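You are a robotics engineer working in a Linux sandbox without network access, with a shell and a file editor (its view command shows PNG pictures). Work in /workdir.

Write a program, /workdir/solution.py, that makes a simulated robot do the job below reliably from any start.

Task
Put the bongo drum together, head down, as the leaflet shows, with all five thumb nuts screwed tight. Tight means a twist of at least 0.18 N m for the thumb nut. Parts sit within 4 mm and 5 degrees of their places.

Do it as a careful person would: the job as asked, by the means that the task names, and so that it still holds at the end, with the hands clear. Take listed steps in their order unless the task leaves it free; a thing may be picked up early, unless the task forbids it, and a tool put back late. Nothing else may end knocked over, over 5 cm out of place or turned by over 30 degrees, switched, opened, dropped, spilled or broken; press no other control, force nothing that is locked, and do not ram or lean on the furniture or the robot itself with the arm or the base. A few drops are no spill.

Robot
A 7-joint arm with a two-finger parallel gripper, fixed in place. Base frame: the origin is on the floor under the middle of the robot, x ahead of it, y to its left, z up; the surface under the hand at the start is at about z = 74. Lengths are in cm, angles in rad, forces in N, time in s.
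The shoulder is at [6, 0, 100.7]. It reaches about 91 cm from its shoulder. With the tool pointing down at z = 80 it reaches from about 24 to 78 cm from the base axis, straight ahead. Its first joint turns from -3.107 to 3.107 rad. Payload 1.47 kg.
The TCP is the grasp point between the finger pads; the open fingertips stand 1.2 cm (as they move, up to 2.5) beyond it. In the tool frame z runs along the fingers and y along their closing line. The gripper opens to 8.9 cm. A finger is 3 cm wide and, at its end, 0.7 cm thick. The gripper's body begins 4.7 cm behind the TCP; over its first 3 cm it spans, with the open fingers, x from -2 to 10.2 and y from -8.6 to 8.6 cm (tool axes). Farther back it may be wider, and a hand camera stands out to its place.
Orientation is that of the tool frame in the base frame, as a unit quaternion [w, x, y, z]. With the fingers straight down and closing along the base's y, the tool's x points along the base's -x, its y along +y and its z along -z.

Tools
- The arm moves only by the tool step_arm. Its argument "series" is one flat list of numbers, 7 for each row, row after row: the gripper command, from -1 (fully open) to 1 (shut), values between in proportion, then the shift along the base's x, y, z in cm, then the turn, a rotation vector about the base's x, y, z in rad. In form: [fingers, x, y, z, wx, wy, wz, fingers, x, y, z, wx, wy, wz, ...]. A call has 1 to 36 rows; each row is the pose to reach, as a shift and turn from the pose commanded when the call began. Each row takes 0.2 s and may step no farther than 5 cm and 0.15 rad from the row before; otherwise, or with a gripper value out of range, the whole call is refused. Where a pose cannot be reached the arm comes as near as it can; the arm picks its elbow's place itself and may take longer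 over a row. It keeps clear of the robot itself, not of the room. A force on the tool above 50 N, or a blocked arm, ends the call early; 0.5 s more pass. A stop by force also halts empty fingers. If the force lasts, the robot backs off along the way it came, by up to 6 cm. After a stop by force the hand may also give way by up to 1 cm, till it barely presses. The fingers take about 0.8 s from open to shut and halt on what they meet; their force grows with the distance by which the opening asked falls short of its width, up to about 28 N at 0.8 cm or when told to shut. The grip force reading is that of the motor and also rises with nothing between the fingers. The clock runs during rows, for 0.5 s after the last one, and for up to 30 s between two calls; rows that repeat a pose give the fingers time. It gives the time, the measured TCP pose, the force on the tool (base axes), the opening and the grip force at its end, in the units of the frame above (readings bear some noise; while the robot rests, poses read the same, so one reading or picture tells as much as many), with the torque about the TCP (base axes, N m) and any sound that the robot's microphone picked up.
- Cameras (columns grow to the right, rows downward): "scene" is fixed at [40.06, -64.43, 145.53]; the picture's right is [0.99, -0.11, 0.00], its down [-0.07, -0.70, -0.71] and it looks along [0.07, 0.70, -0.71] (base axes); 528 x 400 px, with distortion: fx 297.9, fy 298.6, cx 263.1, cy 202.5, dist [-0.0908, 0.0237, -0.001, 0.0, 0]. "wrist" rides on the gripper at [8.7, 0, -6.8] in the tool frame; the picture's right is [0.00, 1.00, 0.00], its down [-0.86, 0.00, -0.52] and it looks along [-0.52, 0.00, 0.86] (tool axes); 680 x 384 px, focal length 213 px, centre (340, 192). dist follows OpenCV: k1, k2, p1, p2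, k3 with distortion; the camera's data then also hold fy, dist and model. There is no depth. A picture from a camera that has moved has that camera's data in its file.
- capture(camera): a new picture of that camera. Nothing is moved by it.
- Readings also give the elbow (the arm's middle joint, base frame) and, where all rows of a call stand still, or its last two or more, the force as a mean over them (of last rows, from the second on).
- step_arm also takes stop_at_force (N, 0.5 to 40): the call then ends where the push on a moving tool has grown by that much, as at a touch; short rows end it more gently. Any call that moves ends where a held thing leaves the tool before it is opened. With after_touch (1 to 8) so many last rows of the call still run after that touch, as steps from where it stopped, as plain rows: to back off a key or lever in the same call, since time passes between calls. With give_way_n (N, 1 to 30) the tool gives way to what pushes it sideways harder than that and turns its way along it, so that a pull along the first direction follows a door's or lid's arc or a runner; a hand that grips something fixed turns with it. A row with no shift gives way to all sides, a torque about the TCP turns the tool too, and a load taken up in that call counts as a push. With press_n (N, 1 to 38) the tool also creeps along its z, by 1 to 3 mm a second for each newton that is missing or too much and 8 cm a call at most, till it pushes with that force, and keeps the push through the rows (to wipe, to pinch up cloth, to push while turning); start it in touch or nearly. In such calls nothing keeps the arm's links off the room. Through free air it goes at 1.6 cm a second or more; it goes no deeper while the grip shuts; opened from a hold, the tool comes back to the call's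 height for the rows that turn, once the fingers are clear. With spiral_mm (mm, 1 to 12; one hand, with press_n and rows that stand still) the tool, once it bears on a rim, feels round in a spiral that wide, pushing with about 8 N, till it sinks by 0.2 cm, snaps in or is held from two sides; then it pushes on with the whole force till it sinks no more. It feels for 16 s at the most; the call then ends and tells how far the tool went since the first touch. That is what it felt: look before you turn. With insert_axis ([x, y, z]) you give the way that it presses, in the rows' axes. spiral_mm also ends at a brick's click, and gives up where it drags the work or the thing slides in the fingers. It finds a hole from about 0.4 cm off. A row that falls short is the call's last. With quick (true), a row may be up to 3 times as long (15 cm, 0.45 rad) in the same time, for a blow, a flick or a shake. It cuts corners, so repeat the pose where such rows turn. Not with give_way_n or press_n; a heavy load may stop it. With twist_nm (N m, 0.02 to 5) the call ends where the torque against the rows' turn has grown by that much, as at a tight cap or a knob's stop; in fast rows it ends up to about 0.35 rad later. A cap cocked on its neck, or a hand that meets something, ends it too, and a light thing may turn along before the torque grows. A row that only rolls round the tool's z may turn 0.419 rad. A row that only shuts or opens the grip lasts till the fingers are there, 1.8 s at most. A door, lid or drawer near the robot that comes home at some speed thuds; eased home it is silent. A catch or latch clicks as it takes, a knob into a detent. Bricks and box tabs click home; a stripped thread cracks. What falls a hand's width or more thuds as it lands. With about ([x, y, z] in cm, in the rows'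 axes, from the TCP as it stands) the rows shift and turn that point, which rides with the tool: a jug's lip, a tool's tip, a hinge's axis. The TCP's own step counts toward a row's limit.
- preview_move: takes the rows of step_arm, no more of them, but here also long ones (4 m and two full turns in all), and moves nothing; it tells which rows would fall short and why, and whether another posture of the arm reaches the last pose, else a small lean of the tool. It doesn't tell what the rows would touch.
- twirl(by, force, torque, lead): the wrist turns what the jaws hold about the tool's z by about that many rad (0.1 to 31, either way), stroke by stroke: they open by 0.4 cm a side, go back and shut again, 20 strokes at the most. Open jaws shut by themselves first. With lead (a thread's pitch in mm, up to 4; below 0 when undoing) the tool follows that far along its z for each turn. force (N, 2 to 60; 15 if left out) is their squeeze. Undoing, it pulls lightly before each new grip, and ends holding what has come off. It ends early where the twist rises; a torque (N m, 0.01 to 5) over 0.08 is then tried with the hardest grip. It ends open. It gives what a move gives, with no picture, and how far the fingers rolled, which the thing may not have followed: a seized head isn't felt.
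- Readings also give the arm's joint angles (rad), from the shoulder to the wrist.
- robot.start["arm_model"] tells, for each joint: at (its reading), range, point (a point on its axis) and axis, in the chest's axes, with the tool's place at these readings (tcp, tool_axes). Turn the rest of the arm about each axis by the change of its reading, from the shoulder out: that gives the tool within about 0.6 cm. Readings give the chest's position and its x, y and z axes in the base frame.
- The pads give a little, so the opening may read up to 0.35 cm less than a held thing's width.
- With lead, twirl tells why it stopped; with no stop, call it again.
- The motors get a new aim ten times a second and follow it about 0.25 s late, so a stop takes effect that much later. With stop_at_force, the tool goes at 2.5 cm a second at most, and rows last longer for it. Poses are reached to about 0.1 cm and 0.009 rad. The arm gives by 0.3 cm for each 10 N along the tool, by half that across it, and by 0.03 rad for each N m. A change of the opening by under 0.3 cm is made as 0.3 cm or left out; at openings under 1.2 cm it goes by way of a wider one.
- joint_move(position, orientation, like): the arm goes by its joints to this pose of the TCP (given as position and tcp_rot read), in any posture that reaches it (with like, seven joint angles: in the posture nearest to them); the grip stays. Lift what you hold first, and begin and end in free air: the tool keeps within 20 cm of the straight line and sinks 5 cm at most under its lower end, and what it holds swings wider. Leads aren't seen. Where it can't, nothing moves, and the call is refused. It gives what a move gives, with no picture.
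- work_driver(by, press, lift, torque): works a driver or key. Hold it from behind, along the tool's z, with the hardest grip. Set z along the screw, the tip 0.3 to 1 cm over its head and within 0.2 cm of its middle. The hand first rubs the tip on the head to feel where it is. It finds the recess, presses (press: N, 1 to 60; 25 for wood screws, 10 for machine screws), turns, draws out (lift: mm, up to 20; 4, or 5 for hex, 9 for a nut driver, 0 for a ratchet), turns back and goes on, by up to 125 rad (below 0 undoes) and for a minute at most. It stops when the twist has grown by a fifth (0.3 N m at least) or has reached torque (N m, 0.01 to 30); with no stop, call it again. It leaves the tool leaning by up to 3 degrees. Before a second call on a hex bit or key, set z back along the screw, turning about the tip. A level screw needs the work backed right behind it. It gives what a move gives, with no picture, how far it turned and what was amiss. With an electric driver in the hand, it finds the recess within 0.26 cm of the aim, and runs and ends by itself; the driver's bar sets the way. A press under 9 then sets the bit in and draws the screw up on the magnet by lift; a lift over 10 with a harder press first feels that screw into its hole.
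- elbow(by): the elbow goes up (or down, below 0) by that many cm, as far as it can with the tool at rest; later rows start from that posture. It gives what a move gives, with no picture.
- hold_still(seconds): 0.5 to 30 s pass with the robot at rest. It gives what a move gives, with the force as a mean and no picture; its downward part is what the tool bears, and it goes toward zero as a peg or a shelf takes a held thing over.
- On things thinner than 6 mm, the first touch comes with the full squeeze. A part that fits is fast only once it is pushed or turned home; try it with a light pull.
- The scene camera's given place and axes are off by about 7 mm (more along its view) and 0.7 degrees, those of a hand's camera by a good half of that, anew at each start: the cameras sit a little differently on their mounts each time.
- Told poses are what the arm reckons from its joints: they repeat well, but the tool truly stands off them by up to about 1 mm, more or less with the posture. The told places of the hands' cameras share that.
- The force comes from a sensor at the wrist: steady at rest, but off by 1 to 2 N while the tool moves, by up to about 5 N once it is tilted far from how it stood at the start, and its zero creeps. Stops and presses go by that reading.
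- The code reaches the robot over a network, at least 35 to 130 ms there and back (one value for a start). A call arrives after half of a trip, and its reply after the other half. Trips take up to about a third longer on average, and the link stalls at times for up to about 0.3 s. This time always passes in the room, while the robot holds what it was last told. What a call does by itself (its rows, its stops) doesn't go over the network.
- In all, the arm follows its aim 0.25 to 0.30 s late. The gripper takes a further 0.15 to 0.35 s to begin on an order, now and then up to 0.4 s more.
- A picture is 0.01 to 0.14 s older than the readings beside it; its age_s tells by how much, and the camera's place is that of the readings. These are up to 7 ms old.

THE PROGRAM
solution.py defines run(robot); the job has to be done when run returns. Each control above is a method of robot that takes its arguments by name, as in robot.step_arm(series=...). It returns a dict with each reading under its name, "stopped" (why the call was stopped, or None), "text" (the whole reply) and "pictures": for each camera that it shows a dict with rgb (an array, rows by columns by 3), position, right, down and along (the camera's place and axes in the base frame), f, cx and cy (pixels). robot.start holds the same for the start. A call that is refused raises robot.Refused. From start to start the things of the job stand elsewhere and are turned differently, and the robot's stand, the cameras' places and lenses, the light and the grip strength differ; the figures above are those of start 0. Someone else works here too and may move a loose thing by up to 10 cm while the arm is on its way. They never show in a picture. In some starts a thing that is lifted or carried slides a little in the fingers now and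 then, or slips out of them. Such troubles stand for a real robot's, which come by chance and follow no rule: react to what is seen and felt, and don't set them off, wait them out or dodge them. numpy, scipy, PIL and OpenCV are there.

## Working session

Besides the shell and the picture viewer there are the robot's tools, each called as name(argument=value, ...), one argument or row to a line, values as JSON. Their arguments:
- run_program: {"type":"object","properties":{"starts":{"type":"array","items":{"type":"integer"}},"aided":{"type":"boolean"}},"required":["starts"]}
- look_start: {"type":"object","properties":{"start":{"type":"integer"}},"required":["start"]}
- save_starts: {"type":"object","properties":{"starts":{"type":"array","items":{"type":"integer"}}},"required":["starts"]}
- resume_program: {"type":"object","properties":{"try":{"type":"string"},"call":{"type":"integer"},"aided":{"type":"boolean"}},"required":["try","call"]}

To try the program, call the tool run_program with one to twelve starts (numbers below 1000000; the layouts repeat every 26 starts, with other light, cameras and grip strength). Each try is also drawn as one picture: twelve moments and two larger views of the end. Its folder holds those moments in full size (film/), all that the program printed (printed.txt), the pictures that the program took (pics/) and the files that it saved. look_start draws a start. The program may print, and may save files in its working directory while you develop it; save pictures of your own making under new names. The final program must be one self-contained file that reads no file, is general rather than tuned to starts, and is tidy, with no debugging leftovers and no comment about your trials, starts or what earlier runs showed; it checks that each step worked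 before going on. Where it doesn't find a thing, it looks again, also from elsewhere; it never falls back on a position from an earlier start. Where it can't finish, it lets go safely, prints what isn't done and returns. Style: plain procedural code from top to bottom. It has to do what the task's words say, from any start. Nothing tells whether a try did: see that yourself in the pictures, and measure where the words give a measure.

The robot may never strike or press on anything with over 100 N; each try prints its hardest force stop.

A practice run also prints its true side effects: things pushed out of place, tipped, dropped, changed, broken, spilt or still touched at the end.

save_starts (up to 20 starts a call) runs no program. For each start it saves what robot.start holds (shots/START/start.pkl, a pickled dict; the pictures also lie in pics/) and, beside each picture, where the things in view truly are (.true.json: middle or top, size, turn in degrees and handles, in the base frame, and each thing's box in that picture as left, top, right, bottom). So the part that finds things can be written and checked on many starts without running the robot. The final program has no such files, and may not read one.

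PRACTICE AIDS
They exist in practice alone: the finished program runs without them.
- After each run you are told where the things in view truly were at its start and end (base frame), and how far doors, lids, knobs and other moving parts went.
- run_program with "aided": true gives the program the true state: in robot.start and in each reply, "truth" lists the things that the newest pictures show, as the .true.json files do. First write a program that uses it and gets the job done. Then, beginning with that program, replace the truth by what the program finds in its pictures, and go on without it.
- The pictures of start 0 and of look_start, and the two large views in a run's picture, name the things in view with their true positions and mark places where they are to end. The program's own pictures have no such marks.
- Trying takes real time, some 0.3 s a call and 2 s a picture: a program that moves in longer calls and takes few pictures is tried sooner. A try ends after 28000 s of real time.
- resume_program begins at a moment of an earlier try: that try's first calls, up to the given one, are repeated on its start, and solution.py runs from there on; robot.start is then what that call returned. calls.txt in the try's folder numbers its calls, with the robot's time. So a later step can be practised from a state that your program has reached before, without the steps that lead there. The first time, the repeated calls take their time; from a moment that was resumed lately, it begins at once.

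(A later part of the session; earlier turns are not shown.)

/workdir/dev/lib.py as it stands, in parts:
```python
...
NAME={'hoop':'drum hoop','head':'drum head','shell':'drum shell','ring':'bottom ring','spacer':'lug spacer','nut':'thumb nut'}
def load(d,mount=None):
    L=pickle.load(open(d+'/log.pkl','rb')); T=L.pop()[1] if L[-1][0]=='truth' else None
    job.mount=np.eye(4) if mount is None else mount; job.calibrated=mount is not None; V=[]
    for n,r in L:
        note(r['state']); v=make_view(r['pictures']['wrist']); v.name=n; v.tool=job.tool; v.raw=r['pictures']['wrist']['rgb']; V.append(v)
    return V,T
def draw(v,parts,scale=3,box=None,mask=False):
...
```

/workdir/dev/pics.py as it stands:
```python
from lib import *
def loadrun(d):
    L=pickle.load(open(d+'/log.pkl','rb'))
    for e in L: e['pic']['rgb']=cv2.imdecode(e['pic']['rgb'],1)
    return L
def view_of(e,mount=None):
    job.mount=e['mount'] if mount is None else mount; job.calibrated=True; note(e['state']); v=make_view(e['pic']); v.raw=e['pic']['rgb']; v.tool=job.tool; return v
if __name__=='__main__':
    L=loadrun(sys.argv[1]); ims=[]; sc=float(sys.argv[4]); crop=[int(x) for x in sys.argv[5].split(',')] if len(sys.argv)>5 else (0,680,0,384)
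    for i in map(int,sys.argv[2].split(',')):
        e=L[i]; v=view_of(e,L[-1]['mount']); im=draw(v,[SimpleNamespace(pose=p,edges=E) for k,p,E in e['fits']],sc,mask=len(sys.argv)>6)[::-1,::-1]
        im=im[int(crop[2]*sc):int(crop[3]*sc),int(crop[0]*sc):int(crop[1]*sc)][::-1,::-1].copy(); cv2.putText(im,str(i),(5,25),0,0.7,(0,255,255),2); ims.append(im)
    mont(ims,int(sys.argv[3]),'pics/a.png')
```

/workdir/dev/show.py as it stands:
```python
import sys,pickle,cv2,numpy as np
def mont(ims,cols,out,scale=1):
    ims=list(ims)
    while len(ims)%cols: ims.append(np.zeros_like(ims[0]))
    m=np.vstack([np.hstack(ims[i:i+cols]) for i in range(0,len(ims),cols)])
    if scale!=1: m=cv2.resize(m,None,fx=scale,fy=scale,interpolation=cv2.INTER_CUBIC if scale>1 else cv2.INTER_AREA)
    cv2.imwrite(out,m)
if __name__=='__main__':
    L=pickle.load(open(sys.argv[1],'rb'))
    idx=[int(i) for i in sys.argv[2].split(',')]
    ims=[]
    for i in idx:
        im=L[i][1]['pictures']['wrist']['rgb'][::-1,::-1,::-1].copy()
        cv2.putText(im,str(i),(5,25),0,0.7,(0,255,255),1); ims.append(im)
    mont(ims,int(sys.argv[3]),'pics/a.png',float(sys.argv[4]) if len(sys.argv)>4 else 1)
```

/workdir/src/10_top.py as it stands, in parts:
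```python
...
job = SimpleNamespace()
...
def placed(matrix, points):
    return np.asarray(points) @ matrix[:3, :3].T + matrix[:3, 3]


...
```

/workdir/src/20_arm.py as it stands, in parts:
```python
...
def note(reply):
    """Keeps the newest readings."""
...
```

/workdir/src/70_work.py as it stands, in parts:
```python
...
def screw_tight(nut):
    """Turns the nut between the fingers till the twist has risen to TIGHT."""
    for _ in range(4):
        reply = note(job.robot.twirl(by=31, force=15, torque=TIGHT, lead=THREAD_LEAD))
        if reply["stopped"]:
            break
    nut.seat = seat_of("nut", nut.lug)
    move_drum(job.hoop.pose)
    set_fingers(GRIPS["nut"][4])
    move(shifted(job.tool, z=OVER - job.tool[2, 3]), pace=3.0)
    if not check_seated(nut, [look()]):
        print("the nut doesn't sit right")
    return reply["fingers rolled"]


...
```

```bash
cd /workdir
cat > dev/lg <<'E'
#!/bin/bash
# lg RUN FROM TO : compact log between calls
awk -v a=$2 -v b=$3 '/^[0-9]+ /{n=$1} n>=a&&n<=b' /workdir/runs/$1/out.txt | sed -E 's/ T \[[^]]*\]//; s/step_ //; s/ +/ /g; s/\[ /[/g; s/ \]/]/g; s/\{.stop_at_force.: ([0-9.]*)\}/<\1N>/; s/; the commanded pose is now the measured one//' | cut -c1-${4:-210}
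E
chmod +x dev/lg; dev/lg 013_start8 50 81; echo; dev/lg 013_start11 44 60
```

```text
50 _near>close_on>travel>move t 76.5 [11.22, 51.94, 91.63] F [0.1, 0.0, -0.1] w 3.57 q3 0.028 
51 PIC 22 oop_near>close_on>confirm>look
 fit hoop 1 at [10.27 62.25 74.] tilt [0. -0.] d [0.01 0. -0.] [0. 0. -0.05] agree [0.8 223.]
52 ll_hoop_near>close_on>move t 77.7 [11.33, 51.86, 90.7] F [0.2, -0.2, 0.2] w 3.57 q3 0.03 
53 ar>close_on>feel_down>move <4.0N> t 79.8 [11.29, 51.89, 87.76] F [-0.1, -0.1, 0.0] w 3.57 q3 0.035 
54 _near>close_on>set_fingers t 81.3 [11.3, 51.89, 87.78] F [0.0, -0.2, 0.1] w 1.45 q3 0.035 
55 g_part>pull_hoop_near>move <20N> t 85.0 [10.38, 47.98, 87.68] F [-0.4, -0.2, -0.1] w 1.45 q3 0.047 
56 op_near>let_go>set_fingers t 87.0 [10.39, 48.0, 87.7] F [0.2, -0.1, 0.3] w 2.6 q3 0.047 
57 drum>views_round>rise>move t 88.2 [10.36, 48.02, 91.7] F [0.0, -0.3, -0.1] w 2.6 q3 0.056 
58 ews_round>rise>travel>move t 89.3 [10.38, 47.98, 95.99] F [0.2, 0.0, -0.2] w 2.6 q3 0.065 
59 um>views_round>travel>move t 93.1 [9.32, 58.36, 95.98] F [0.2, 0.1, 0.1] w 2.6 q3 -0.099 
60 PIC 23 >measure_drum>views_round>look
61 um>views_round>travel>move t 97.4 [9.29, 58.32, 96.04] F [0.1, -0.2, -0.1] w 2.6 q3 0.178 
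62 PIC 24 >measure_drum>views_round>look
63 um>views_round>travel>move t 101.6 [9.36, 58.34, 95.98] F [0.1, -0.3, -0.1] w 2.6 q3 0.524 
64 joint iews_round>travel>swing_to t 102.8 [9.32, 58.34, 96.01] F [-0.1, 0.0, -0.1] w 2.6 q3 0.075 
65 PIC 25 >measure_drum>views_round>look
 fit hoop 3 at [9.47 58.44 73.89] tilt [0.09 0.07] d [0.14 0.12 -0.] [-0. -0. -0.83] agree [0.53 920.]
66 >take>close_on>set_fingers t 104.3 [9.34, 58.32, 96.01] F [0.0, -0.1, -0.1] w 3.0 q3 0.077 
67 >take>close_on>travel>move t 108.5 [-11.52, 45.71, 95.97] F [0.3, -0.5, -0.1] w 3.0 q3 0.213 
68 joint e>close_on>travel>swing_to t 111.0 [-11.57, 45.67, 96.03] F [0.0, -0.3, -0.2] w 3.0 q3 1.646 
69 PIC 26 tch>take>close_on>confirm>look
 fit head 1 at [-19.59 47.23 74.] tilt [0. 0.] d [-0.08 -0.06 0.] [-0. 0. -0.] agree [0.91 161.]
70 >take>close_on>travel>move t 112.6 [-11.51, 45.62, 81.31] F [0.0, -0.6, 0.3] w 3.0 q3 1.047 
71 PIC 27 tch>take>close_on>confirm>look
 fit head 1 at [-19.55 47.27 74.] tilt [0. 0.] d [0.04 0.03 -0.] [-0. 0. -0.] agree [0.77 140.]
72 t>fetch>take>close_on>move t 113.9 [-11.47, 45.62, 80.4] F [0.3, -0.4, 0.1] w 3.0 q3 1.014 
73 ke>close_on>feel_down>move <4.0N> t 116.0 [-11.53, 45.63, 77.33] F [0.2, -0.7, 0.1] w 3.0 q3 0.915 
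74 >take>close_on>set_fingers t 117.4 [-11.54, 45.63, 77.33] F [0.1, -0.2, 0.1] w 0.71 q3 0.913 
75 t_big_part>fetch>take>move t 118.8 [-11.57, 45.6, 81.31] F [0.3, -0.4, -0.6] w 0.71 q3 1.035 
76 PIC 28 art>fetch>take>check_hold>look
 fit head 1 at [-19.57 47.2 77.97] tilt [-0.17 0.18] d [-0. -0.04 0.01] [-0.17 -0.01 0.17] agree [0.79 130.] hold [-0.12 -8.15 3.35]
77 art>carry_over>travel>move t 120.8 [-11.59, 45.67, 95.43] F [0.0, -0.4, -0.5] w 0.71 q3 1.623 
78 art>carry_over>travel>move t 123.7 [16.31, 53.83, 95.4] F [0.3, -0.6, -0.7] w 0.71 q3 1.215 
79 joint carry_over>travel>swing_to t 125.7 [16.27, 53.9, 95.42] F [0.1, -0.5, -0.7] w 0.71 q3 0.086 
80 PIC 29 g_part>line_up>check_hold>look
 fit head 1 at [9.46 58.4 92.09] tilt [-0.18 0.2] d [0.01 -0.01 -0.04] [-0.09 -0.4 0.] agree [0.83 130.] hold [-0.12 -8.14 3.39]
 fit hoop 1 at [9.45 58.45 73.89] tilt [0.09 0.07] d [-0.02 0.01 0.] [0. 0. 0.01] agree [0.36 111.]
TROUBLE the drum isn't where it was fit_big_part>line_up
81 own>carry_over>travel>move t 126.8 [16.27, 53.89, 95.34] F [0.2, -0.3, -0.7] w 0.71 q3 0.087 

44 ey>views_round>travel>move t 55.3 [51.17, 28.51, 96.01] F [-0.2, 0.4, 0.4] w 8.88 q3 -0.403 
45 joint iews_round>travel>swing_to t 57.4 [51.17, 28.5, 96.02] F [-0.2, -0.2, 0.3] w 8.88 q3 -0.01 
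46 PIC 20 survey>views_round>look
 fit hoop 21 at [51.57 28.87 74.] tilt [-0. -0.] d [-0.04 -0.01 -0.] [0. -0. 0.06] agree [0.45 3686.]
 fit head 21 at [23.33 43.06 74.] tilt [0. -0.] d [-0.04 0. 0.] [0. 0. 0.] agree [0.9 1811.]
 fit shell 21 at [42.54 52.21 74.] tilt [-0. 0.] d [0.22 0.16 0.] [-0. -0. 0.] agree [0.73 1527.]
 fit ring 21 at [72.79 15.67 74.] tilt [0. -0.] d [0.07 0.08 -0.] [0. 0. 0.56] agree [0.65 4679.]
 mount [0.29 0.13 -1.36 -0.34 0.51 -0.36] ['ho', 'he', 'sh', 'ri', 'sp', 'sp', 'sp', 'sp', 'sp', 'nu', 'nu', 'nu', 'nu', 'nu']
 fit hoop 4 at [51.53 28.85 74.] tilt [-0. -0.] d [-0.04 -0.02 -0.] [-0. -0. 0.09] agree [0.47 1296.]
===== ('fit_big_part', 'head') after call 46 real 83
47 >take>close_on>set_fingers t 69.9 [51.18, 28.5, 96.03] F [-0.3, 0.0, 0.4] w 3.0 q3 -0.01 
48 >take>close_on>travel>move t 74.6 [28.79, 37.05, 95.96] F [0.5, 0.1, -0.1] w 3.0 q3 0.22 
49 >take>close_on>travel>move t 75.4 [28.92, 37.05, 96.0] F [0.0, 0.0, -0.1] w 3.0 q3 0.22 
50 PIC 21 tch>take>close_on>confirm>look
 fit head 1 at [23.3 43.08 74.] tilt [0. -0.] d [-0.03 0.01 0.] [-0. 0. 0.] agree [0.91 153.]
51 >take>close_on>travel>move t 77.1 [28.73, 37.09, 81.35] F [0.3, 0.1, 0.3] w 3.0 q3 0.243 
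52 PIC 22 tch>take>close_on>confirm>look
 fit head 1 at [23.3 43.03 74.] tilt [0. -0.] d [-0. -0.05 0.] [0. 0. 0.] agree [0.78 135.]
53 t>fetch>take>close_on>move t 78.1 [28.83, 36.95, 80.41] F [0.0, 0.0, 0.0] w 3.0 q3 0.236 
54 ke>close_on>feel_down>move <4.0N> t 80.3 [28.97, 37.05, 77.37] F [0.0, 0.0, 0.4] w 3.0 q3 0.206 
55 >take>close_on>set_fingers t 81.7 [28.97, 37.04, 77.36] F [0.0, -0.1, 0.4] w 0.61 q3 0.204 
56 t_big_part>fetch>take>move t 83.2 [28.91, 37.05, 81.32] F [0.4, -0.2, -0.5] w 0.61 q3 0.25 
57 PIC 23 art>fetch>take>check_hold>look
 fit head 1 at [23.3 42.9 77.93] tilt [-0. -0.02] d [0.06 -0.14 -0.01] [0.13 0.04 0.31] agree [0.79 121.] hold [-0.26 -8.11 3.36]
58 art>carry_over>travel>move t 85.2 [28.9, 37.01, 95.51] F [0.3, 0.3, -0.4] w 0.61 q3 0.258 
59 art>carry_over>travel>move t 88.4 [59.15, 31.74, 95.36] F [-0.4, 0.3, -0.5] w 0.61 q3 0.012 
60 PIC 24 g_part>line_up>check_hold>look
 fit head 1 at [51.57 28.88 91.98] tilt [-0.3 -0.07] d [-0.01 0.02 0.03] [0.09 -0.18 -0.1] agree [0.83 121.] hold [-0.23 -8.12 3.33]
 fit hoop 1 at [51.53 28.84 74.] tilt [-0. -0.] d [0. -0.01 0.] [0. 0. 0.02] agree [0.27 107.]
TROUBLE the drum isn't where it was fit_big_part>line_up
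```

```bash
cd /workdir && cat > dev/t13.py <<'E'
from pics import *
L=loadrun('runs/013_start11'); ims=[]
for e in L[20:]:
    if e['truth']: print(e['n'],[(t['middle'],t.get('turn')) for t in e['truth'] if 'hoop' in str(t.get('name',t))][:1])
    if e['n']>125: break
hoop=L[20]['fits'][-1]
for i in (17,18,19,20):
    v=view_of(L[i],L[21]['mount']); ims.append(draw(v,[SimpleNamespace(pose=hoop[1],edges=hoop[2])],2.5,(900,700)))
mont(ims,2,'pics/a.png')
E
python dev/t13.py | cut -c1-200 | head -30
```

```text
Traceback (most recent call last):
  File "/workdir/dev/t13.py", line 4, in <module>
    if e['truth']: print(e['n'],[(t['middle'],t.get('turn')) for t in e['truth'] if 'hoop' in str(t.get('name',t))][:1])
                                  ~^^^^^^^^^^
KeyError: 'middle'
```

View /workdir/pics/a.png

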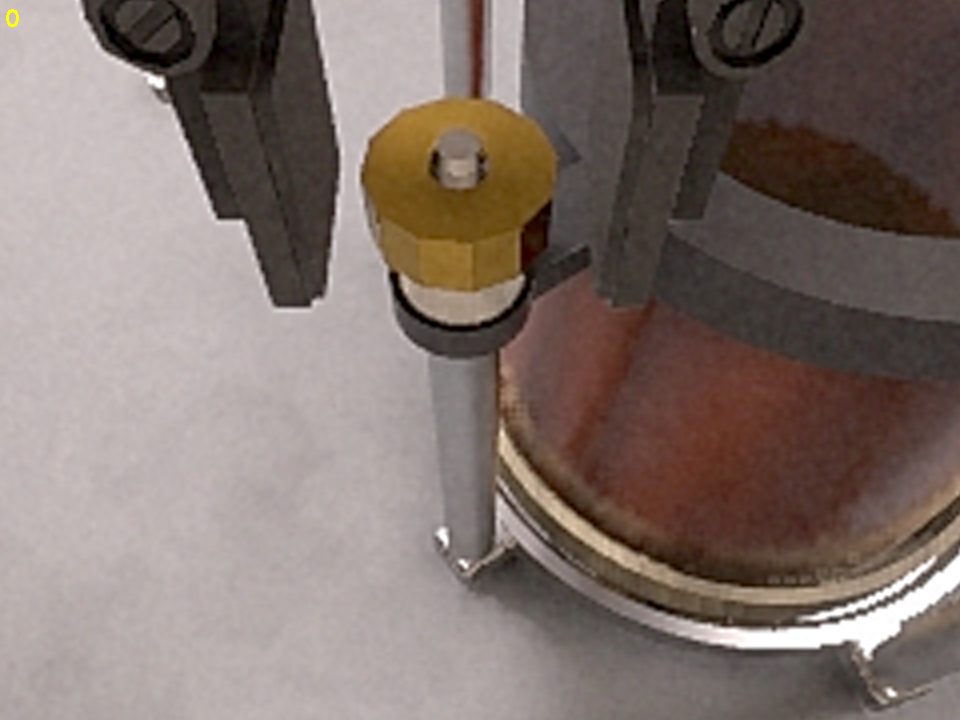

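```bash
cd /workdir && cat > dev/t13.py <<'E'
from pics import *
L=loadrun('runs/013_start11'); ims=[]
print(L[20]['truth'][0])
hoop=L[20]['fits'][-1]
for i in (17,18,19,20):
    v=view_of(L[i],L[21]['mount']); ims.append(draw(v,[SimpleNamespace(pose=hoop[1],edges=hoop[2])],2.5,(900,700)))
mont(ims,2,'pics/a.png')
E
python dev/t13.py | cut -c1-400 | head -30; dev/lg 013_start11 80 120 | grep -E 'fit|TROU|PIC' | cut -c1-150
```

```text
{'name': 'drum hoop', 'centre': [51.7, 29.4, 82.4], 'size': [22.1, 21.0, 16.8], 'yaw': -46.0, 'tilt': 0, 'foot_top_z': [74.0, 90.8]}
81 PIC 29 recover>views_round>look
83 PIC 30 >measure_drum>views_round>look
85 PIC 31 >measure_drum>views_round>look
87 PIC 32 >measure_drum>views_round>look
 fit hoop 3 at [51.16 28.92 74.] tilt [0. -0.] d [-0.37 0.07 0.] [0. 0. 1.56] agree [0.68 947.]
 fit head 7 at [23.47 43.14 74.] tilt [0. -0.] d [0.02 0.03 0.] [0. 0. -0.] agree [0.91 1046.]
 fit shell 7 at [42.56 52.25 74.] tilt [-0. 0.] d [-0.01 0.01 0.] [-0. -0. 0.] agree [0.85 562.]
 fit ring 3 at [72.79 15.67 74.] tilt [0. -0.] d [0.03 -0.07 0.] [0. 0. -0.33] agree [0.75 626.]
 fit spacer 7 at [39.17 19.65 74.] tilt [-0. 0.] d [0.02 -0.01 0.] [-0. -0. -0.] agree [0.94 342.]
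 fit spacer 6 at [42.9 15.5 74.] tilt [-0. 0.] d [0.01 0.01 0.] [-0. -0. 0.] agree [0.93 317.]
 fit spacer 5 at [48.37 12.72 74.] tilt [-0. 0.] d [-0.03 0.05 -0.] [-0. -0. 0.] agree [0.68 215.]
 fit spacer 3 at [63.51 5.24 74.] tilt [-0. 0.] d [-0.06 0.02 -0.] [-0. -0. -0.] agree [0.94 147.]
 fit spacer 4 at [59.05 11.42 74.] tilt [-0. 0.] d [0.01 0.04 -0.] [-0. -0. 0.] agree [0.95 151.]
 fit nut 5 at [63.33 39.97 74.] tilt [0. 0.] d [0.04 -0.05 -0.] [-0. 0. 0.] agree [0.88 159.]
 fit nut 4 at [51.98 7.06 74.] tilt [-0. -0.] d [0.03 0.05 0.] [0. -0. 0.] agree [0.76 161.]
===== ('fit_big_part', 'head') after call 87 real 149
90 PIC 33 tch>take>close_on>confirm>look
 fit head 1 at [23.44 43.09 74.] tilt [0. -0.] d [-0.04 -0.05 0.] [-0. 0. 0.] agree [0.9 152.]
92 PIC 34 tch>take>close_on>confirm>look
 fit head 1 at [23.44 43.09 74.] tilt [0. -0.] d [0. -0. 0.] [0. 0. -0.] agree [0.77 135.]
97 PIC 35 art>fetch>take>check_hold>look
 fit head 1 at [23.38 42.96 77.99] tilt [0.09 -0.05] d [-0.07 -0.14 0.01] [0.06 0.09 0.67] agree [0.81 123.] hold [-0.27 -8.11 3.45]
100 PIC 36 g_part>line_up>check_hold>look
 fit head 1 at [51.04 28.81 92.33] tilt [3.44 0.27] d [-0.11 -0.12 0.35] [-0.07 3.17 0.03] agree [0.47 119.] hold [-0.26 -7.95 3.1]
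 fit hoop 1 at [51.13 28.93 74.] tilt [0. -0.] d [-0.03 0.02 0.] [-0. -0. 0.03] agree [0.45 107.]
101 fit_big_part>line_up>move t 160.1 [46.87, 22.1, 94.57] F [-0.2, 0.1, -0.5] w 0.53 q3 -0.124 
104 PIC 37 g_part>line_up>check_hold>look
 fit head 1 at [51.1 28.9 77.62] tilt [0.19 0.72] d [-0.04 -0.08 0.02] [-0.81 0.29 -0.01] agree [0.53 120.] hold [-0.25 -7.86 3.07]
 fit hoop 1 at [51.12 28.94 74.] tilt [0. -0.] d [-0.01 0. 0.] [-0. -0. -0.] agree [0.47 37.]
105 fit_big_part>line_up>move t 168.5 [46.87, 22.14, 79.71] F [0.0, 0.3, -0.1] w 0.53 q3 -0.126 
108 PIC 38 r_onto>line_up>check_hold>look
 fit head 1 at [51.21 29.05 76.22] tilt [-0.36 0.16] d [0.05 0.11 -0.15] [-0.13 -0.36 0.05] agree [0.36 123.] hold [-0.29 -7.98 3.22]
 fit hoop 1 at [51.01 28.9 74.] tilt [0. -0.] d [-0.11 -0.04 0.] [0. -0. 1.09] agree [0.66 35.]
111 fit_big_part>lower_onto {'press_n': 8, 'spiral_mm': 3, 'insert_axis': [0, 0, -1]} t 190.7 [46.89, 21.71, 78.3] F [-0.3, 2.6, 7.3] w 0.53 q3 -0.122
114 PIC 39 r_onto>line_up>check_hold>look
 fit head 1 at [51.05 28.55 76.48] tilt [-0.15 -0.87] d [-0.02 -0.12 0.35] [0.53 0.23 -0.17] agree [0.58 120.] hold [-0.19 -7.88 2.87]
 fit hoop 1 at [51.01 28.98 74.] tilt [0. -0.] d [0.01 0.08 0.] [0. -0. -0.] agree [0.61 31.]
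117 fit_big_part>lower_onto {'press_n': 8, 'spiral_mm': 4, 'insert_axis': [0, 0, -1]} t 212.1 [47.07, 22.24, 78.23] F [-2.2, 1.7, 7.0] w 0.57 q3 -0.12
120 PIC 40 r_onto>line_up>check_hold>look
 fit head 1 at [51.18 29.1 76.29] tilt [0.42 0.38] d [0.01 -0.1 -0.07] [-0.62 0.87 -0.28] agree [0.57 121.] hold [-0.14 -7.8 2.95]
 fit hoop 1 at [50.86 28.96 74.] tilt [0. -0.] d [-0.15 -0.02 0.] [0. 0. 0.09] agree [0.2 34.]
TROUBLE the drum isn't where it was it_big_part>lower_onto>line_up
```

View /workdir/pics/a.png

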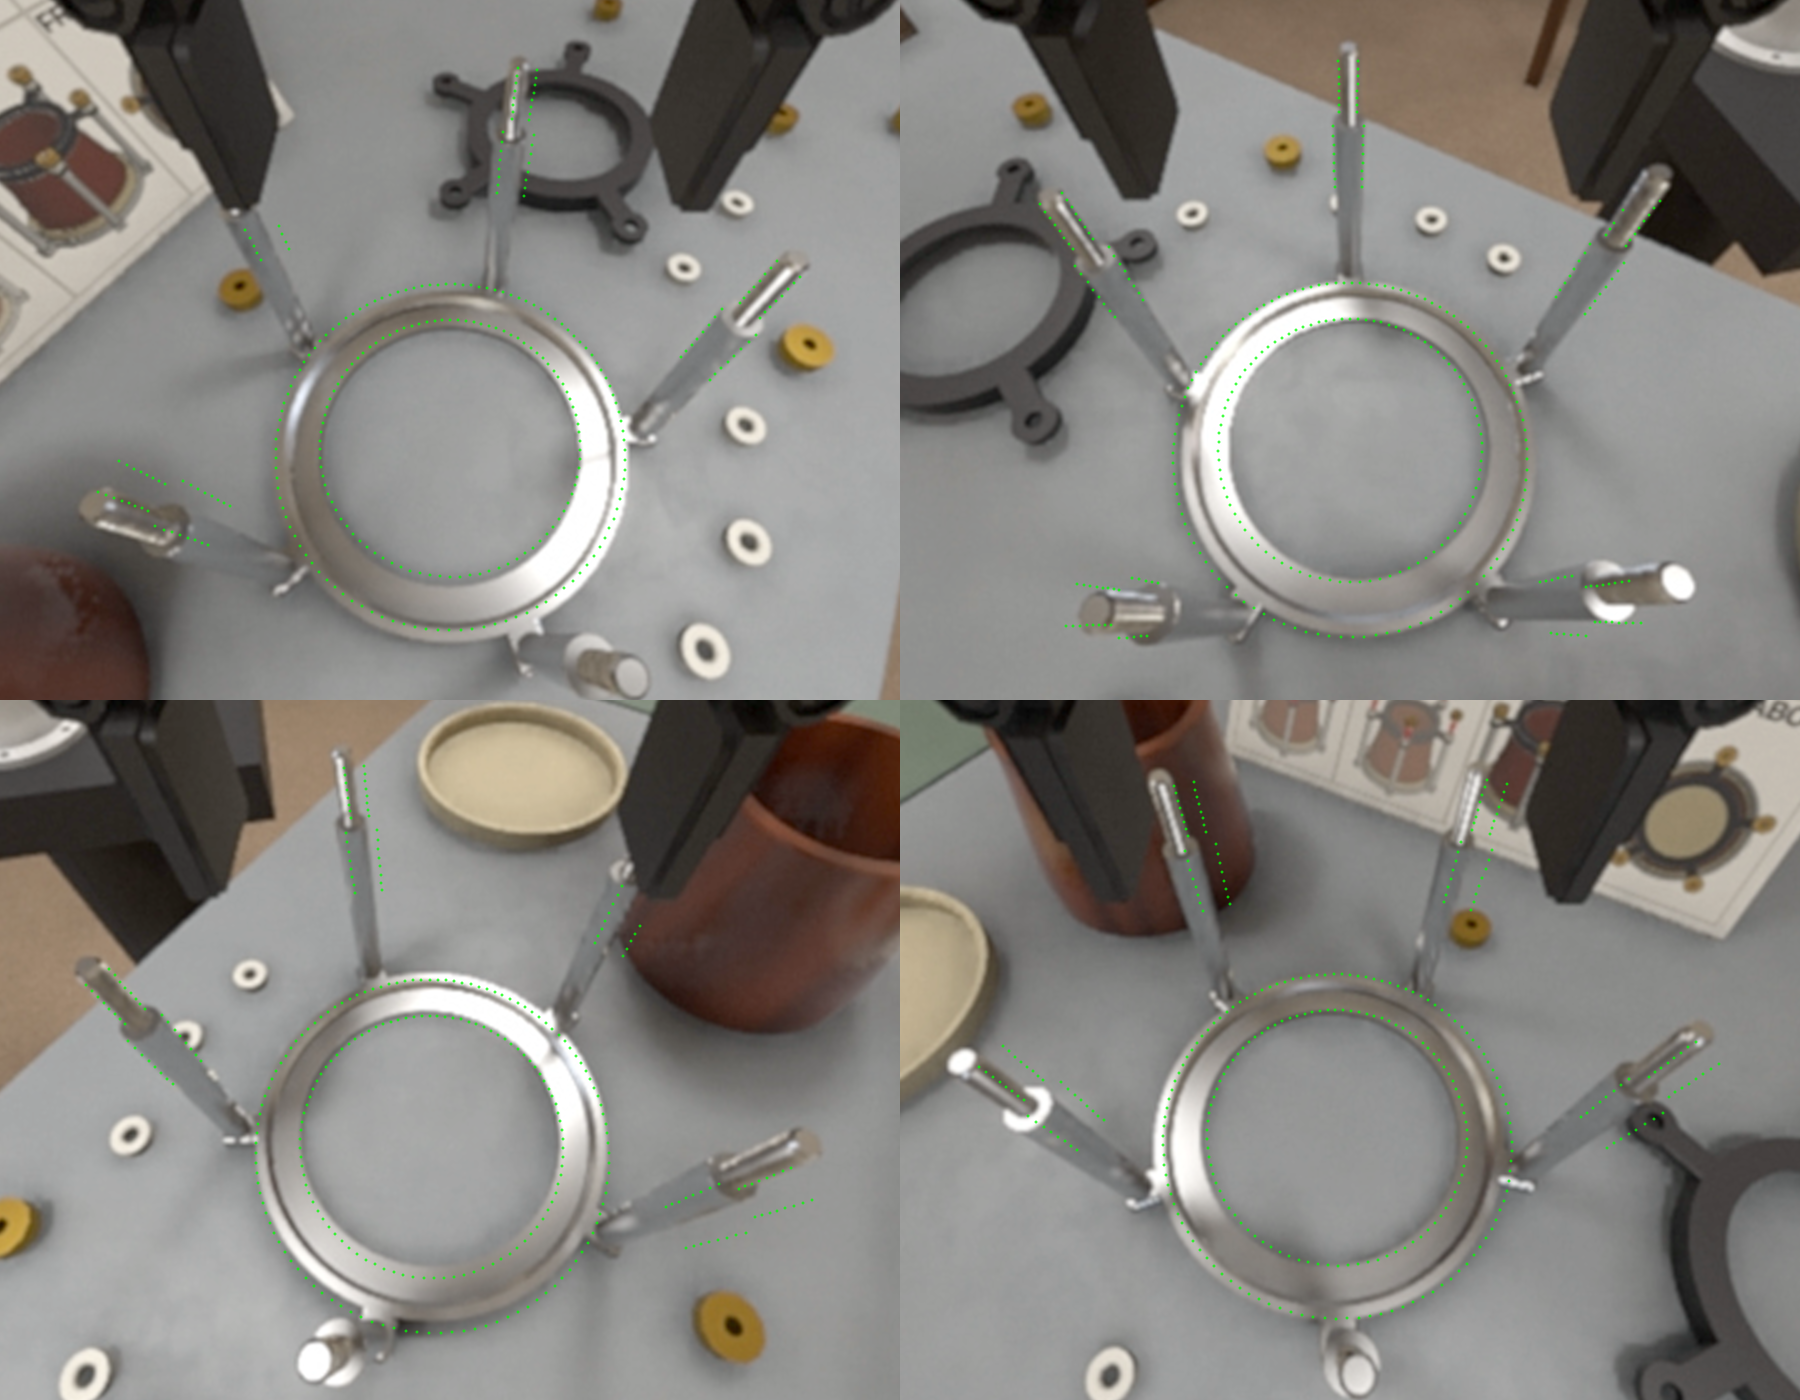

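```bash
cd /workdir && cat > dev/held.py <<'E'
from lib import *
H={'head':0.95,'shell':6.25,'ring':0.9,'spacer':0.45,'nut':0.75}
thr=float(sys.argv[1])
for d in sys.argv[2:]:
    L=pickle.load(open(d+'/log.pkl','rb')); print(d)
    for i,e in enumerate(L):
        if not(e['held'] and e['fits'] and e['truth']): continue
        k,P,_=e['fits'][-1 if e['fits'][-1][0]==e['held'][0] else 0]; note(e['state']); c=placed(P,(0,0,H[k]))
        T=[t for t in e['truth'] if t['name']==NAME[k]]
        if not T: print(i,k,'not in truth'); continue
        t=min(T,key=lambda t:np.linalg.norm(t['centre']-c)); inv=np.linalg.inv(job.tool)
        err=inv[:3,:3]@(c-t['centre']); tilt=np.degrees(np.arccos(P[2,2]))
        if k=='ring': err[:2]=0
        if np.linalg.norm(err)>thr or abs(tilt-t['tilt'])>1.5 or t['tilt']>1: print('  ',i,e['n'],k,e['where'][-26:-16],'w',job.width,'true hold',placed(inv,t['centre']).round(2),'tilt',t['tilt'],'| err',err.round(2),'tilt',tilt.round(1))
E
python dev/held.py 0.2 runs/013_start*
```

```text
runs/013_start1
   31 83 shell fetch>take w 1.24 true hold [-1.36  6.23  5.62] tilt 1 | err [ 0.1  -0.04 -0.17] tilt 1.3
   32 86 shell rt>line_up w 1.24 true hold [-1.29  6.32  5.55] tilt 1 | err [ 0.1  -0.12 -0.17] tilt 0.7
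   61 207 spacer to>line_up w 2.0 true hold [-0.04  0.04  2.2 ] tilt 2 | err [ 0.   -0.03 -0.05] tilt 1.0
   66 229 spacer to>line_up w 1.93 true hold [-0.03  0.04  2.12] tilt 2 | err [-0.04 -0.03  0.04] tilt 1.2
runs/013_start11
   36 100 head rt>line_up w 0.53 true hold [-0.29 -8.05  3.32] tilt 4 | err [ 0.2   0.07 -1.16] tilt 3.5
   37 104 head rt>line_up w 0.53 true hold [-0.32 -8.08  3.39] tilt 2 | err [ 0.24  0.17 -1.25] tilt 0.7
   38 108 head to>line_up w 0.53 true hold [-0.33 -8.11  3.03] tilt 2 | err [ 0.21  0.09 -0.75] tilt 0.4
   39 114 head to>line_up w 0.53 true hold [-0.25 -8.15  3.27] tilt 0 | err [ 0.24  0.23 -1.33] tilt 0.9
   40 120 head to>line_up w 0.57 true hold [-0.21 -8.01  3.34] tilt 2 | err [ 0.25  0.15 -1.33] tilt 0.6
   41 123 head r>set_down w 0.57 true hold [-0.29 -8.    3.27] tilt 3 | err [ 0.28  0.14 -1.3 ] tilt 2.5
   42 128 head r>set_down w 0.57 true hold [-0.31 -8.04  3.18] tilt 1 | err [ 0.32  0.17 -1.39] tilt 1.3
   43 133 head r>set_down w 0.53 true hold [-0.29 -8.04  2.94] tilt 1 | err [ 0.29  0.17 -1.35] tilt 1.1
   44 138 head r>set_down w 0.53 true hold [-0.37 -8.    2.94] tilt 0 | err [ 0.35  0.15 -1.39] tilt 0.7
runs/013_start13
   49 149 spacer to>line_up w 1.97 true hold [-0.08 -0.09  2.1 ] tilt 2 | err [-0.02  0.09  0.05] tilt 0.4
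   77 287 spacer to>line_up w 1.89 true hold [-0.16 -0.11  2.24] tilt 3 | err [-0.    0.1  -0.01] tilt 1.9
   81 308 nut ud>line_up w 2.59 true hold [ 0.08 -0.15  1.95] tilt 1 | err [-0.13  0.15  0.05] tilt 0.4
   94 377 nut ud>line_up w 2.81 true hold [-0.05 -0.06  2.06] tilt 0 | err [-0.04  0.07 -0.01] tilt 1.6
   100 408 nut to>line_up w 2.75 true hold [-0.04 -0.1   1.99] tilt 2 | err [-0.05  0.11 -0.01] tilt 2.7
runs/013_start15
runs/013_start16
   31 83 shell fetch>take w 1.2 true hold [-0.72 -6.24  5.74] tilt 2 | err [ 0.16  0.01 -0.06] tilt 2.0
   32 86 shell rt>line_up w 1.2 true hold [-0.72 -6.14  5.77] tilt 3 | err [-0.06  0.06 -0.03] tilt 2.6
   48 144 spacer ud>line_up w 1.88 true hold [0.13 0.07 2.07] tilt 0 | err [-0.17 -0.06  0.11] tilt 0.2
   64 213 spacer fetch>take w 1.96 true hold [0.07 0.06 2.12] tilt 0 | err [-0.19 -0.06  0.03] tilt 0.3
   88 319 nut fetch>take w 2.77 true hold [0.12 0.   1.95] tilt 1 | err [-0.22  0.01  0.  ] tilt 0.9
   95 356 nut fetch>take w 2.77 true hold [0.19 0.02 1.93] tilt 1 | err [-0.19 -0.01  0.1 ] tilt 0.4
   96 360 nut ud>line_up w 2.77 true hold [ 0.15 -0.01  1.99] tilt 1 | err [-0.21  0.03  0.03] tilt 1.1
   97 364 nut to>line_up w 2.77 true hold [0.12 0.03 1.93] tilt 0 | err [-0.16 -0.    0.08] tilt 1.6
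runs/013_start19
   40 118 shell r>set_down w 1.2 true hold [0.11 6.22 5.92] tilt 1 | err [ 0.03  0.36 -0.46] tilt 1.8
   58 178 ring fetch>take w 1.88 true hold [ 0.78 -6.61  2.59] tilt 0 | err [ 0.    0.   -0.31] tilt 0.3
   59 182 ring rt>line_up w 1.88 true hold [ 0.74 -6.57  2.6 ] tilt 0 | err [ 0.    0.   -0.29] tilt 0.2
   60 184 ring rt>line_up w 1.88 true hold [ 0.79 -6.61  2.61] tilt 0 | err [ 0.    0.   -0.32] tilt 0.1
runs/013_start4
   40 113 ring rt>line_up w 1.84 true hold [-0.09 -7.29  2.36] tilt 0 | err [ 0.    0.   -0.41] tilt 2.5
   41 115 ring rt>line_up w 1.84 true hold [-0.1  -7.25  2.35] tilt 2 | err [ 0.    0.   -0.26] tilt 1.8
   42 119 ring to>line_up w 1.84 true hold [-0.04 -7.27  2.14] tilt 2 | err [ 0.    0.   -0.08] tilt 1.8
runs/013_start7
runs/013_start8
runs/013_start9
   24 59 head rt>line_up w 0.64 true hold [ 0.04 -8.01  2.74] tilt 2 | err [-0.04 -0.11 -0.12] tilt 1.3
   31 84 shell fetch>take w 1.2 true hold [0.01 6.4  5.1 ] tilt 0 | err [ 0.16 -0.23  0.06] tilt 1.8
   32 89 shell rt>line_up w 1.2 true hold [-0.07  6.32  5.3 ] tilt 2 | err [ 0.12 -0.06 -0.12] tilt 1.5
   39 115 ring fetch>take w 1.89 true hold [-1.17  6.58  1.9 ] tilt 0 | err [0.   0.   0.25] tilt 2.5
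   40 118 ring rt>line_up w 1.89 true hold [-1.19  6.54  1.83] tilt 2 | err [0.   0.   0.28] tilt 0.1
   41 120 ring rt>line_up w 1.89 true hold [-1.1   6.53  1.8 ] tilt 3 | err [0.   0.   0.32] tilt 0.3
   42 124 ring to>line_up w 1.91 true hold [-1.11  6.57  1.77] tilt 1 | err [0.   0.   0.29] tilt 1.2
   90 278 spacer to>line_up w 1.96 true hold [-0.1   0.06  2.18] tilt 2 | err [ 0.   -0.05  0.01] tilt 1.3
   117 423 nut to>line_up w 2.6 true hold [0.07 0.07 1.98] tilt 2 | err [-0.08 -0.06 -0.09] tilt 0.4
   141 487 nut fetch>take w 2.76 true hold [-0.36  0.07  2.23] tilt 0 | err [-0.07 -0.07 -0.07] tilt 1.6
   142 490 nut h>set_down w 2.76 true hold [-0.37  0.01  2.12] tilt 2 | err [-0.05 -0.    0.03] tilt 0.3
   146 512 nut to>line_up w 2.76 true hold [-0.07  0.04  1.96] tilt 4 | err [-0.06 -0.04 -0.02] tilt 4.1
```

```bash
cd /workdir && for s in 1 9 13 16; do echo "== $s"; grep -E 'twirl|fit nut.*agree|TROUBLE|=====.*(nut|retig)' runs/013_start$s/out.txt | grep -v hold | grep -v ' 74\. *\]' | sed -E "s/ T \[[^]]*\]//; s/\{'by[^}]*\}//; s/the twist at the wrist rose to the torque asked for/TIGHT/; s/fingers rolled//; s/twirl [a-z_>]*//; s/ +/ /g; s/tilt \[[^]]*\]//; s/ after call//; s/ w [0-9.]*//" | cut -c1-130 > /tmp/n$s; done; cat /tmp/n9; echo; grep -A1 -B1 -E 'retig' /tmp/n1 /tmp/n13 /tmp/n16 | grep -E 'TIGHT' | cut -c6-130
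```

```text
== 1
== 9
== 13
== 16
===== ('fit_nut', 0) 285 real 647
300 t 525.6 [34.18, 53.94, 91.91] F [0.3, -0.3, 0.4] q3 -0.113 {'': 18.675, 'strokes': 7}
301 t 587.5 [34.16, 53.97, 91.5] F [0.5, -0.7, 0.0] q3 -0.061 {'': 15.533, 'strokes': 6}
302 t 622.5 [34.21, 54.05, 91.42] F [1.1, -0.9, 0.4] q3 0.49 TIGHT {'': 3.857, 'strokes': 4}
 fit nut 1 at [34.23 53.98 88.92]  d [-0.04 0.02 0.02] [-0. -0. 0.] agree [ 0.74 50. ]
===== ('fit_nut', 2) 305 real 1034
339 t 740.0 [14.46, 55.23, 91.95] F [0.7, -0.4, -0.1] q3 0.19 {'heard': 'thud', '': 18.326, 'strokes': 7}
340 t 801.6 [14.46, 55.16, 91.7] F [0.3, -0.6, 0.0] q3 0.211 {'': 15.708, 'strokes': 6}
341 t 836.6 [14.45, 55.27, 91.6] F [0.8, -0.6, 0.1] q3 0.627 TIGHT {'': 4.311, 'strokes': 4}
 fit nut 1 at [14.45 55.17 88.92]  d [-0.11 -0.01 0.02] [-0. -0. -0.] agree [ 0.71 50. ]
===== ('fit_nut', 4) 344 real 1435
383 t 956.4 [29.69, 42.55, 91.98] F [0.4, -0.8, -0.3] q3 0.325 {'': 18.5, 'strokes': 7}
384 t 1019.5 [29.72, 42.61, 91.65] F [0.8, -0.3, 0.1] q3 0.384 {'': 15.533, 'strokes': 6}
385 t 1055.0 [29.76, 42.57, 91.58] F [0.8, -1.0, 0.0] q3 0.552 TIGHT {'': 3.857, 'strokes': 4}
 fit nut 1 at [29.76 42.61 88.94]  d [-0.12 -0.12 0.04] [ 0. -0. -0.] agree [ 0.74 50. ]
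===== ('fit_nut', 1) 388 real 1939
428 t 1183.2 [24.62, 61.74, 91.93] F [0.8, -0.9, 0.0] q3 -0.127 {'': 18.5, 'strokes': 7}
429 t 1246.2 [24.73, 61.88, 91.6] F [0.3, -0.8, 0.1] q3 -0.103 {'': 15.708, 'strokes': 6}
430 t 1280.1 [24.77, 61.83, 91.57] F [0.7, -0.9, -0.3] q3 0.38 TIGHT {'': 3.194, 'strokes': 4}
 fit nut 1 at [24.79 61.81 89.03]  d [-0.19 0.11 0.13] [-0. -0. -0.] agree [ 0.74 51. ]
===== ('fit_nut', 3) 433 real 2384
517 t 1464.6 [16.75, 43.41, 91.87] F [0.0, -1.2, -0.1] q3 0.721 {'': 18.326, 'strokes': 7}
518 t 1526.3 [16.71, 43.44, 91.45] F [-0.3, -1.2, 0.3] q3 0.815 {'': 16.057, 'strokes': 6}
519 t 1560.9 [16.66, 43.46, 91.4] F [0.3, -1.5, 0.4] q3 0.618 TIGHT {'': 3.508, 'strokes': 4}
 fit nut 1 at [17.74 43.29 88.97]  d [ 0.03 -0.1 0.07] [0. 0. 0.] agree [ 0.07 50. ]
===== ('retighten', 0) 522 real 2881
TROUBLE the drum isn't where it was retighten
===== ('retighten', 0) 545 real 2904
551 t 1619.9 [33.76, 53.53, 91.64] F [0.2, -1.2, 0.1] q3 0.195 TIGHT {'': 0.192, 'strokes': 2}
 fit nut 1 at [33.75 53.54 89.03]  d [-0.09 0.04 0.13] [-0. 0. -0.] agree [ 0.82 50. ]
===== ('retighten', 2) 554 real 2946
561 t 1645.5 [14.05, 55.46, 91.6] F [0.3, -1.4, 0.2] q3 0.115 TIGHT {'': 0.785, 'strokes': 2}
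 fit nut 1 at [14.06 55.41 88.94]  d [-0.12 -0.02 0.04] [-0. -0. -0.] agree [ 0.69 50. ]
===== ('retighten', 4) 564 real 2997
570 t 1667.9 [28.94, 42.37, 91.77] F [0.6, -1.3, 0.1] q3 -0.016 TIGHT {'': 0.192, 'strokes': 2}
 fit nut 1 at [28.91 42.27 88.93]  d [-0.05 -0.09 0.03] [ 0. -0. 0.] agree [ 0.79 50. ]
===== ('retighten', 1) 573 real 3036
579 t 1688.9 [24.71, 61.72, 91.67] F [0.2, -1.1, 0.0] q3 0.124 TIGHT {'': 0.035, 'strokes': 2}
 fit nut 1 at [24.71 61.65 89.08]  d [-0.07 -0.01 0.18] [-0. 0. 0.] agree [ 0.76 51. ]
===== ('retighten', 3) 582 real 3074
588 t 1710.3 [16.83, 43.57, 91.78] F [0.0, -1.3, 0.4] q3 0.222 TIGHT {'': 0.192, 'strokes': 2}
 fit nut 1 at [16.75 43.44 88.94]  d [-0.09 -0.06 0.04] [ 0. -0. 0.] agree [ 0.73 51. ]

n1-356 t 1310.8 [41.79, 39.56, 91.74] F [0.5, -0.3, 0.0] q3 -0.005 TIGHT {'': 0.401, 'strokes': 2}
n1-365 t 1331.1 [22.09, 37.57, 91.82] F [0.4, -0.4, 0.1] q3 0.22 TIGHT {'': 0.192, 'strokes': 2}
n1-374 t 1352.7 [39.24, 27.64, 91.76] F [0.5, -0.4, 0.2] q3 0.017 TIGHT {'': 0.401, 'strokes': 2}
n1-383 t 1376.0 [31.25, 45.69, 91.8] F [0.5, -0.4, 0.2] q3 0.272 TIGHT {'': 0.785, 'strokes': 2}
n1-392 t 1396.6 [27.07, 26.46, 91.76] F [0.4, -0.5, 0.1] q3 0.257 TIGHT {'': 0.367, 'strokes': 2}
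n13-444 t 1457.6 [22.51, 58.52, 91.78] F [-0.5, -1.2, 1.0] q3 0.016 TIGHT {'': 0.175, 'strokes': 2}
n13-453 t 1479.0 [2.69, 59.43, 91.81] F [-0.4, -1.1, 0.9] q3 0.18 TIGHT {'': 0.175, 'strokes': 2}
n13-462 t 1498.3 [18.06, 47.03, 91.74] F [-0.4, -1.1, 1.0] q3 0.126 TIGHT {'': 0.0, 'strokes': 2}
n13-471 t 1518.2 [12.93, 66.11, 91.8] F [-0.2, -1.1, 0.9] q3 0.188 TIGHT {'': 0.017, 'strokes': 2}
n13-480 t 1539.1 [5.85, 47.7, 91.76] F [-0.6, -1.3, 0.6] q3 0.325 TIGHT {'': 0.017, 'strokes': 2}
n16-453 t 1474.2 [54.71, 35.2, 91.75] F [0.0, -1.0, 0.0] q3 0.22 TIGHT {'': 0.942, 'strokes': 2}
n16-463 t 1497.6 [38.81, 46.93, 91.73] F [0.4, -0.7, 0.5] q3 0.086 TIGHT {'': 0.75, 'strokes': 2}
n16-472 t 1517.4 [44.85, 28.17, 91.83] F [0.1, -0.9, 0.6] q3 -0.061 TIGHT {'': 0.175, 'strokes': 2}
n16-481 t 1538.7 [51.03, 46.87, 91.83] F [0.1, -0.9, 0.5] q3 0.007 TIGHT {'': 0.367, 'strokes': 2}
n16-490 t 1571.8 [35.0, 35.38, 91.78] F [0.3, -1.0, 0.3] q3 0.159 TIGHT {'': 2.321, 'strokes': 4}
```

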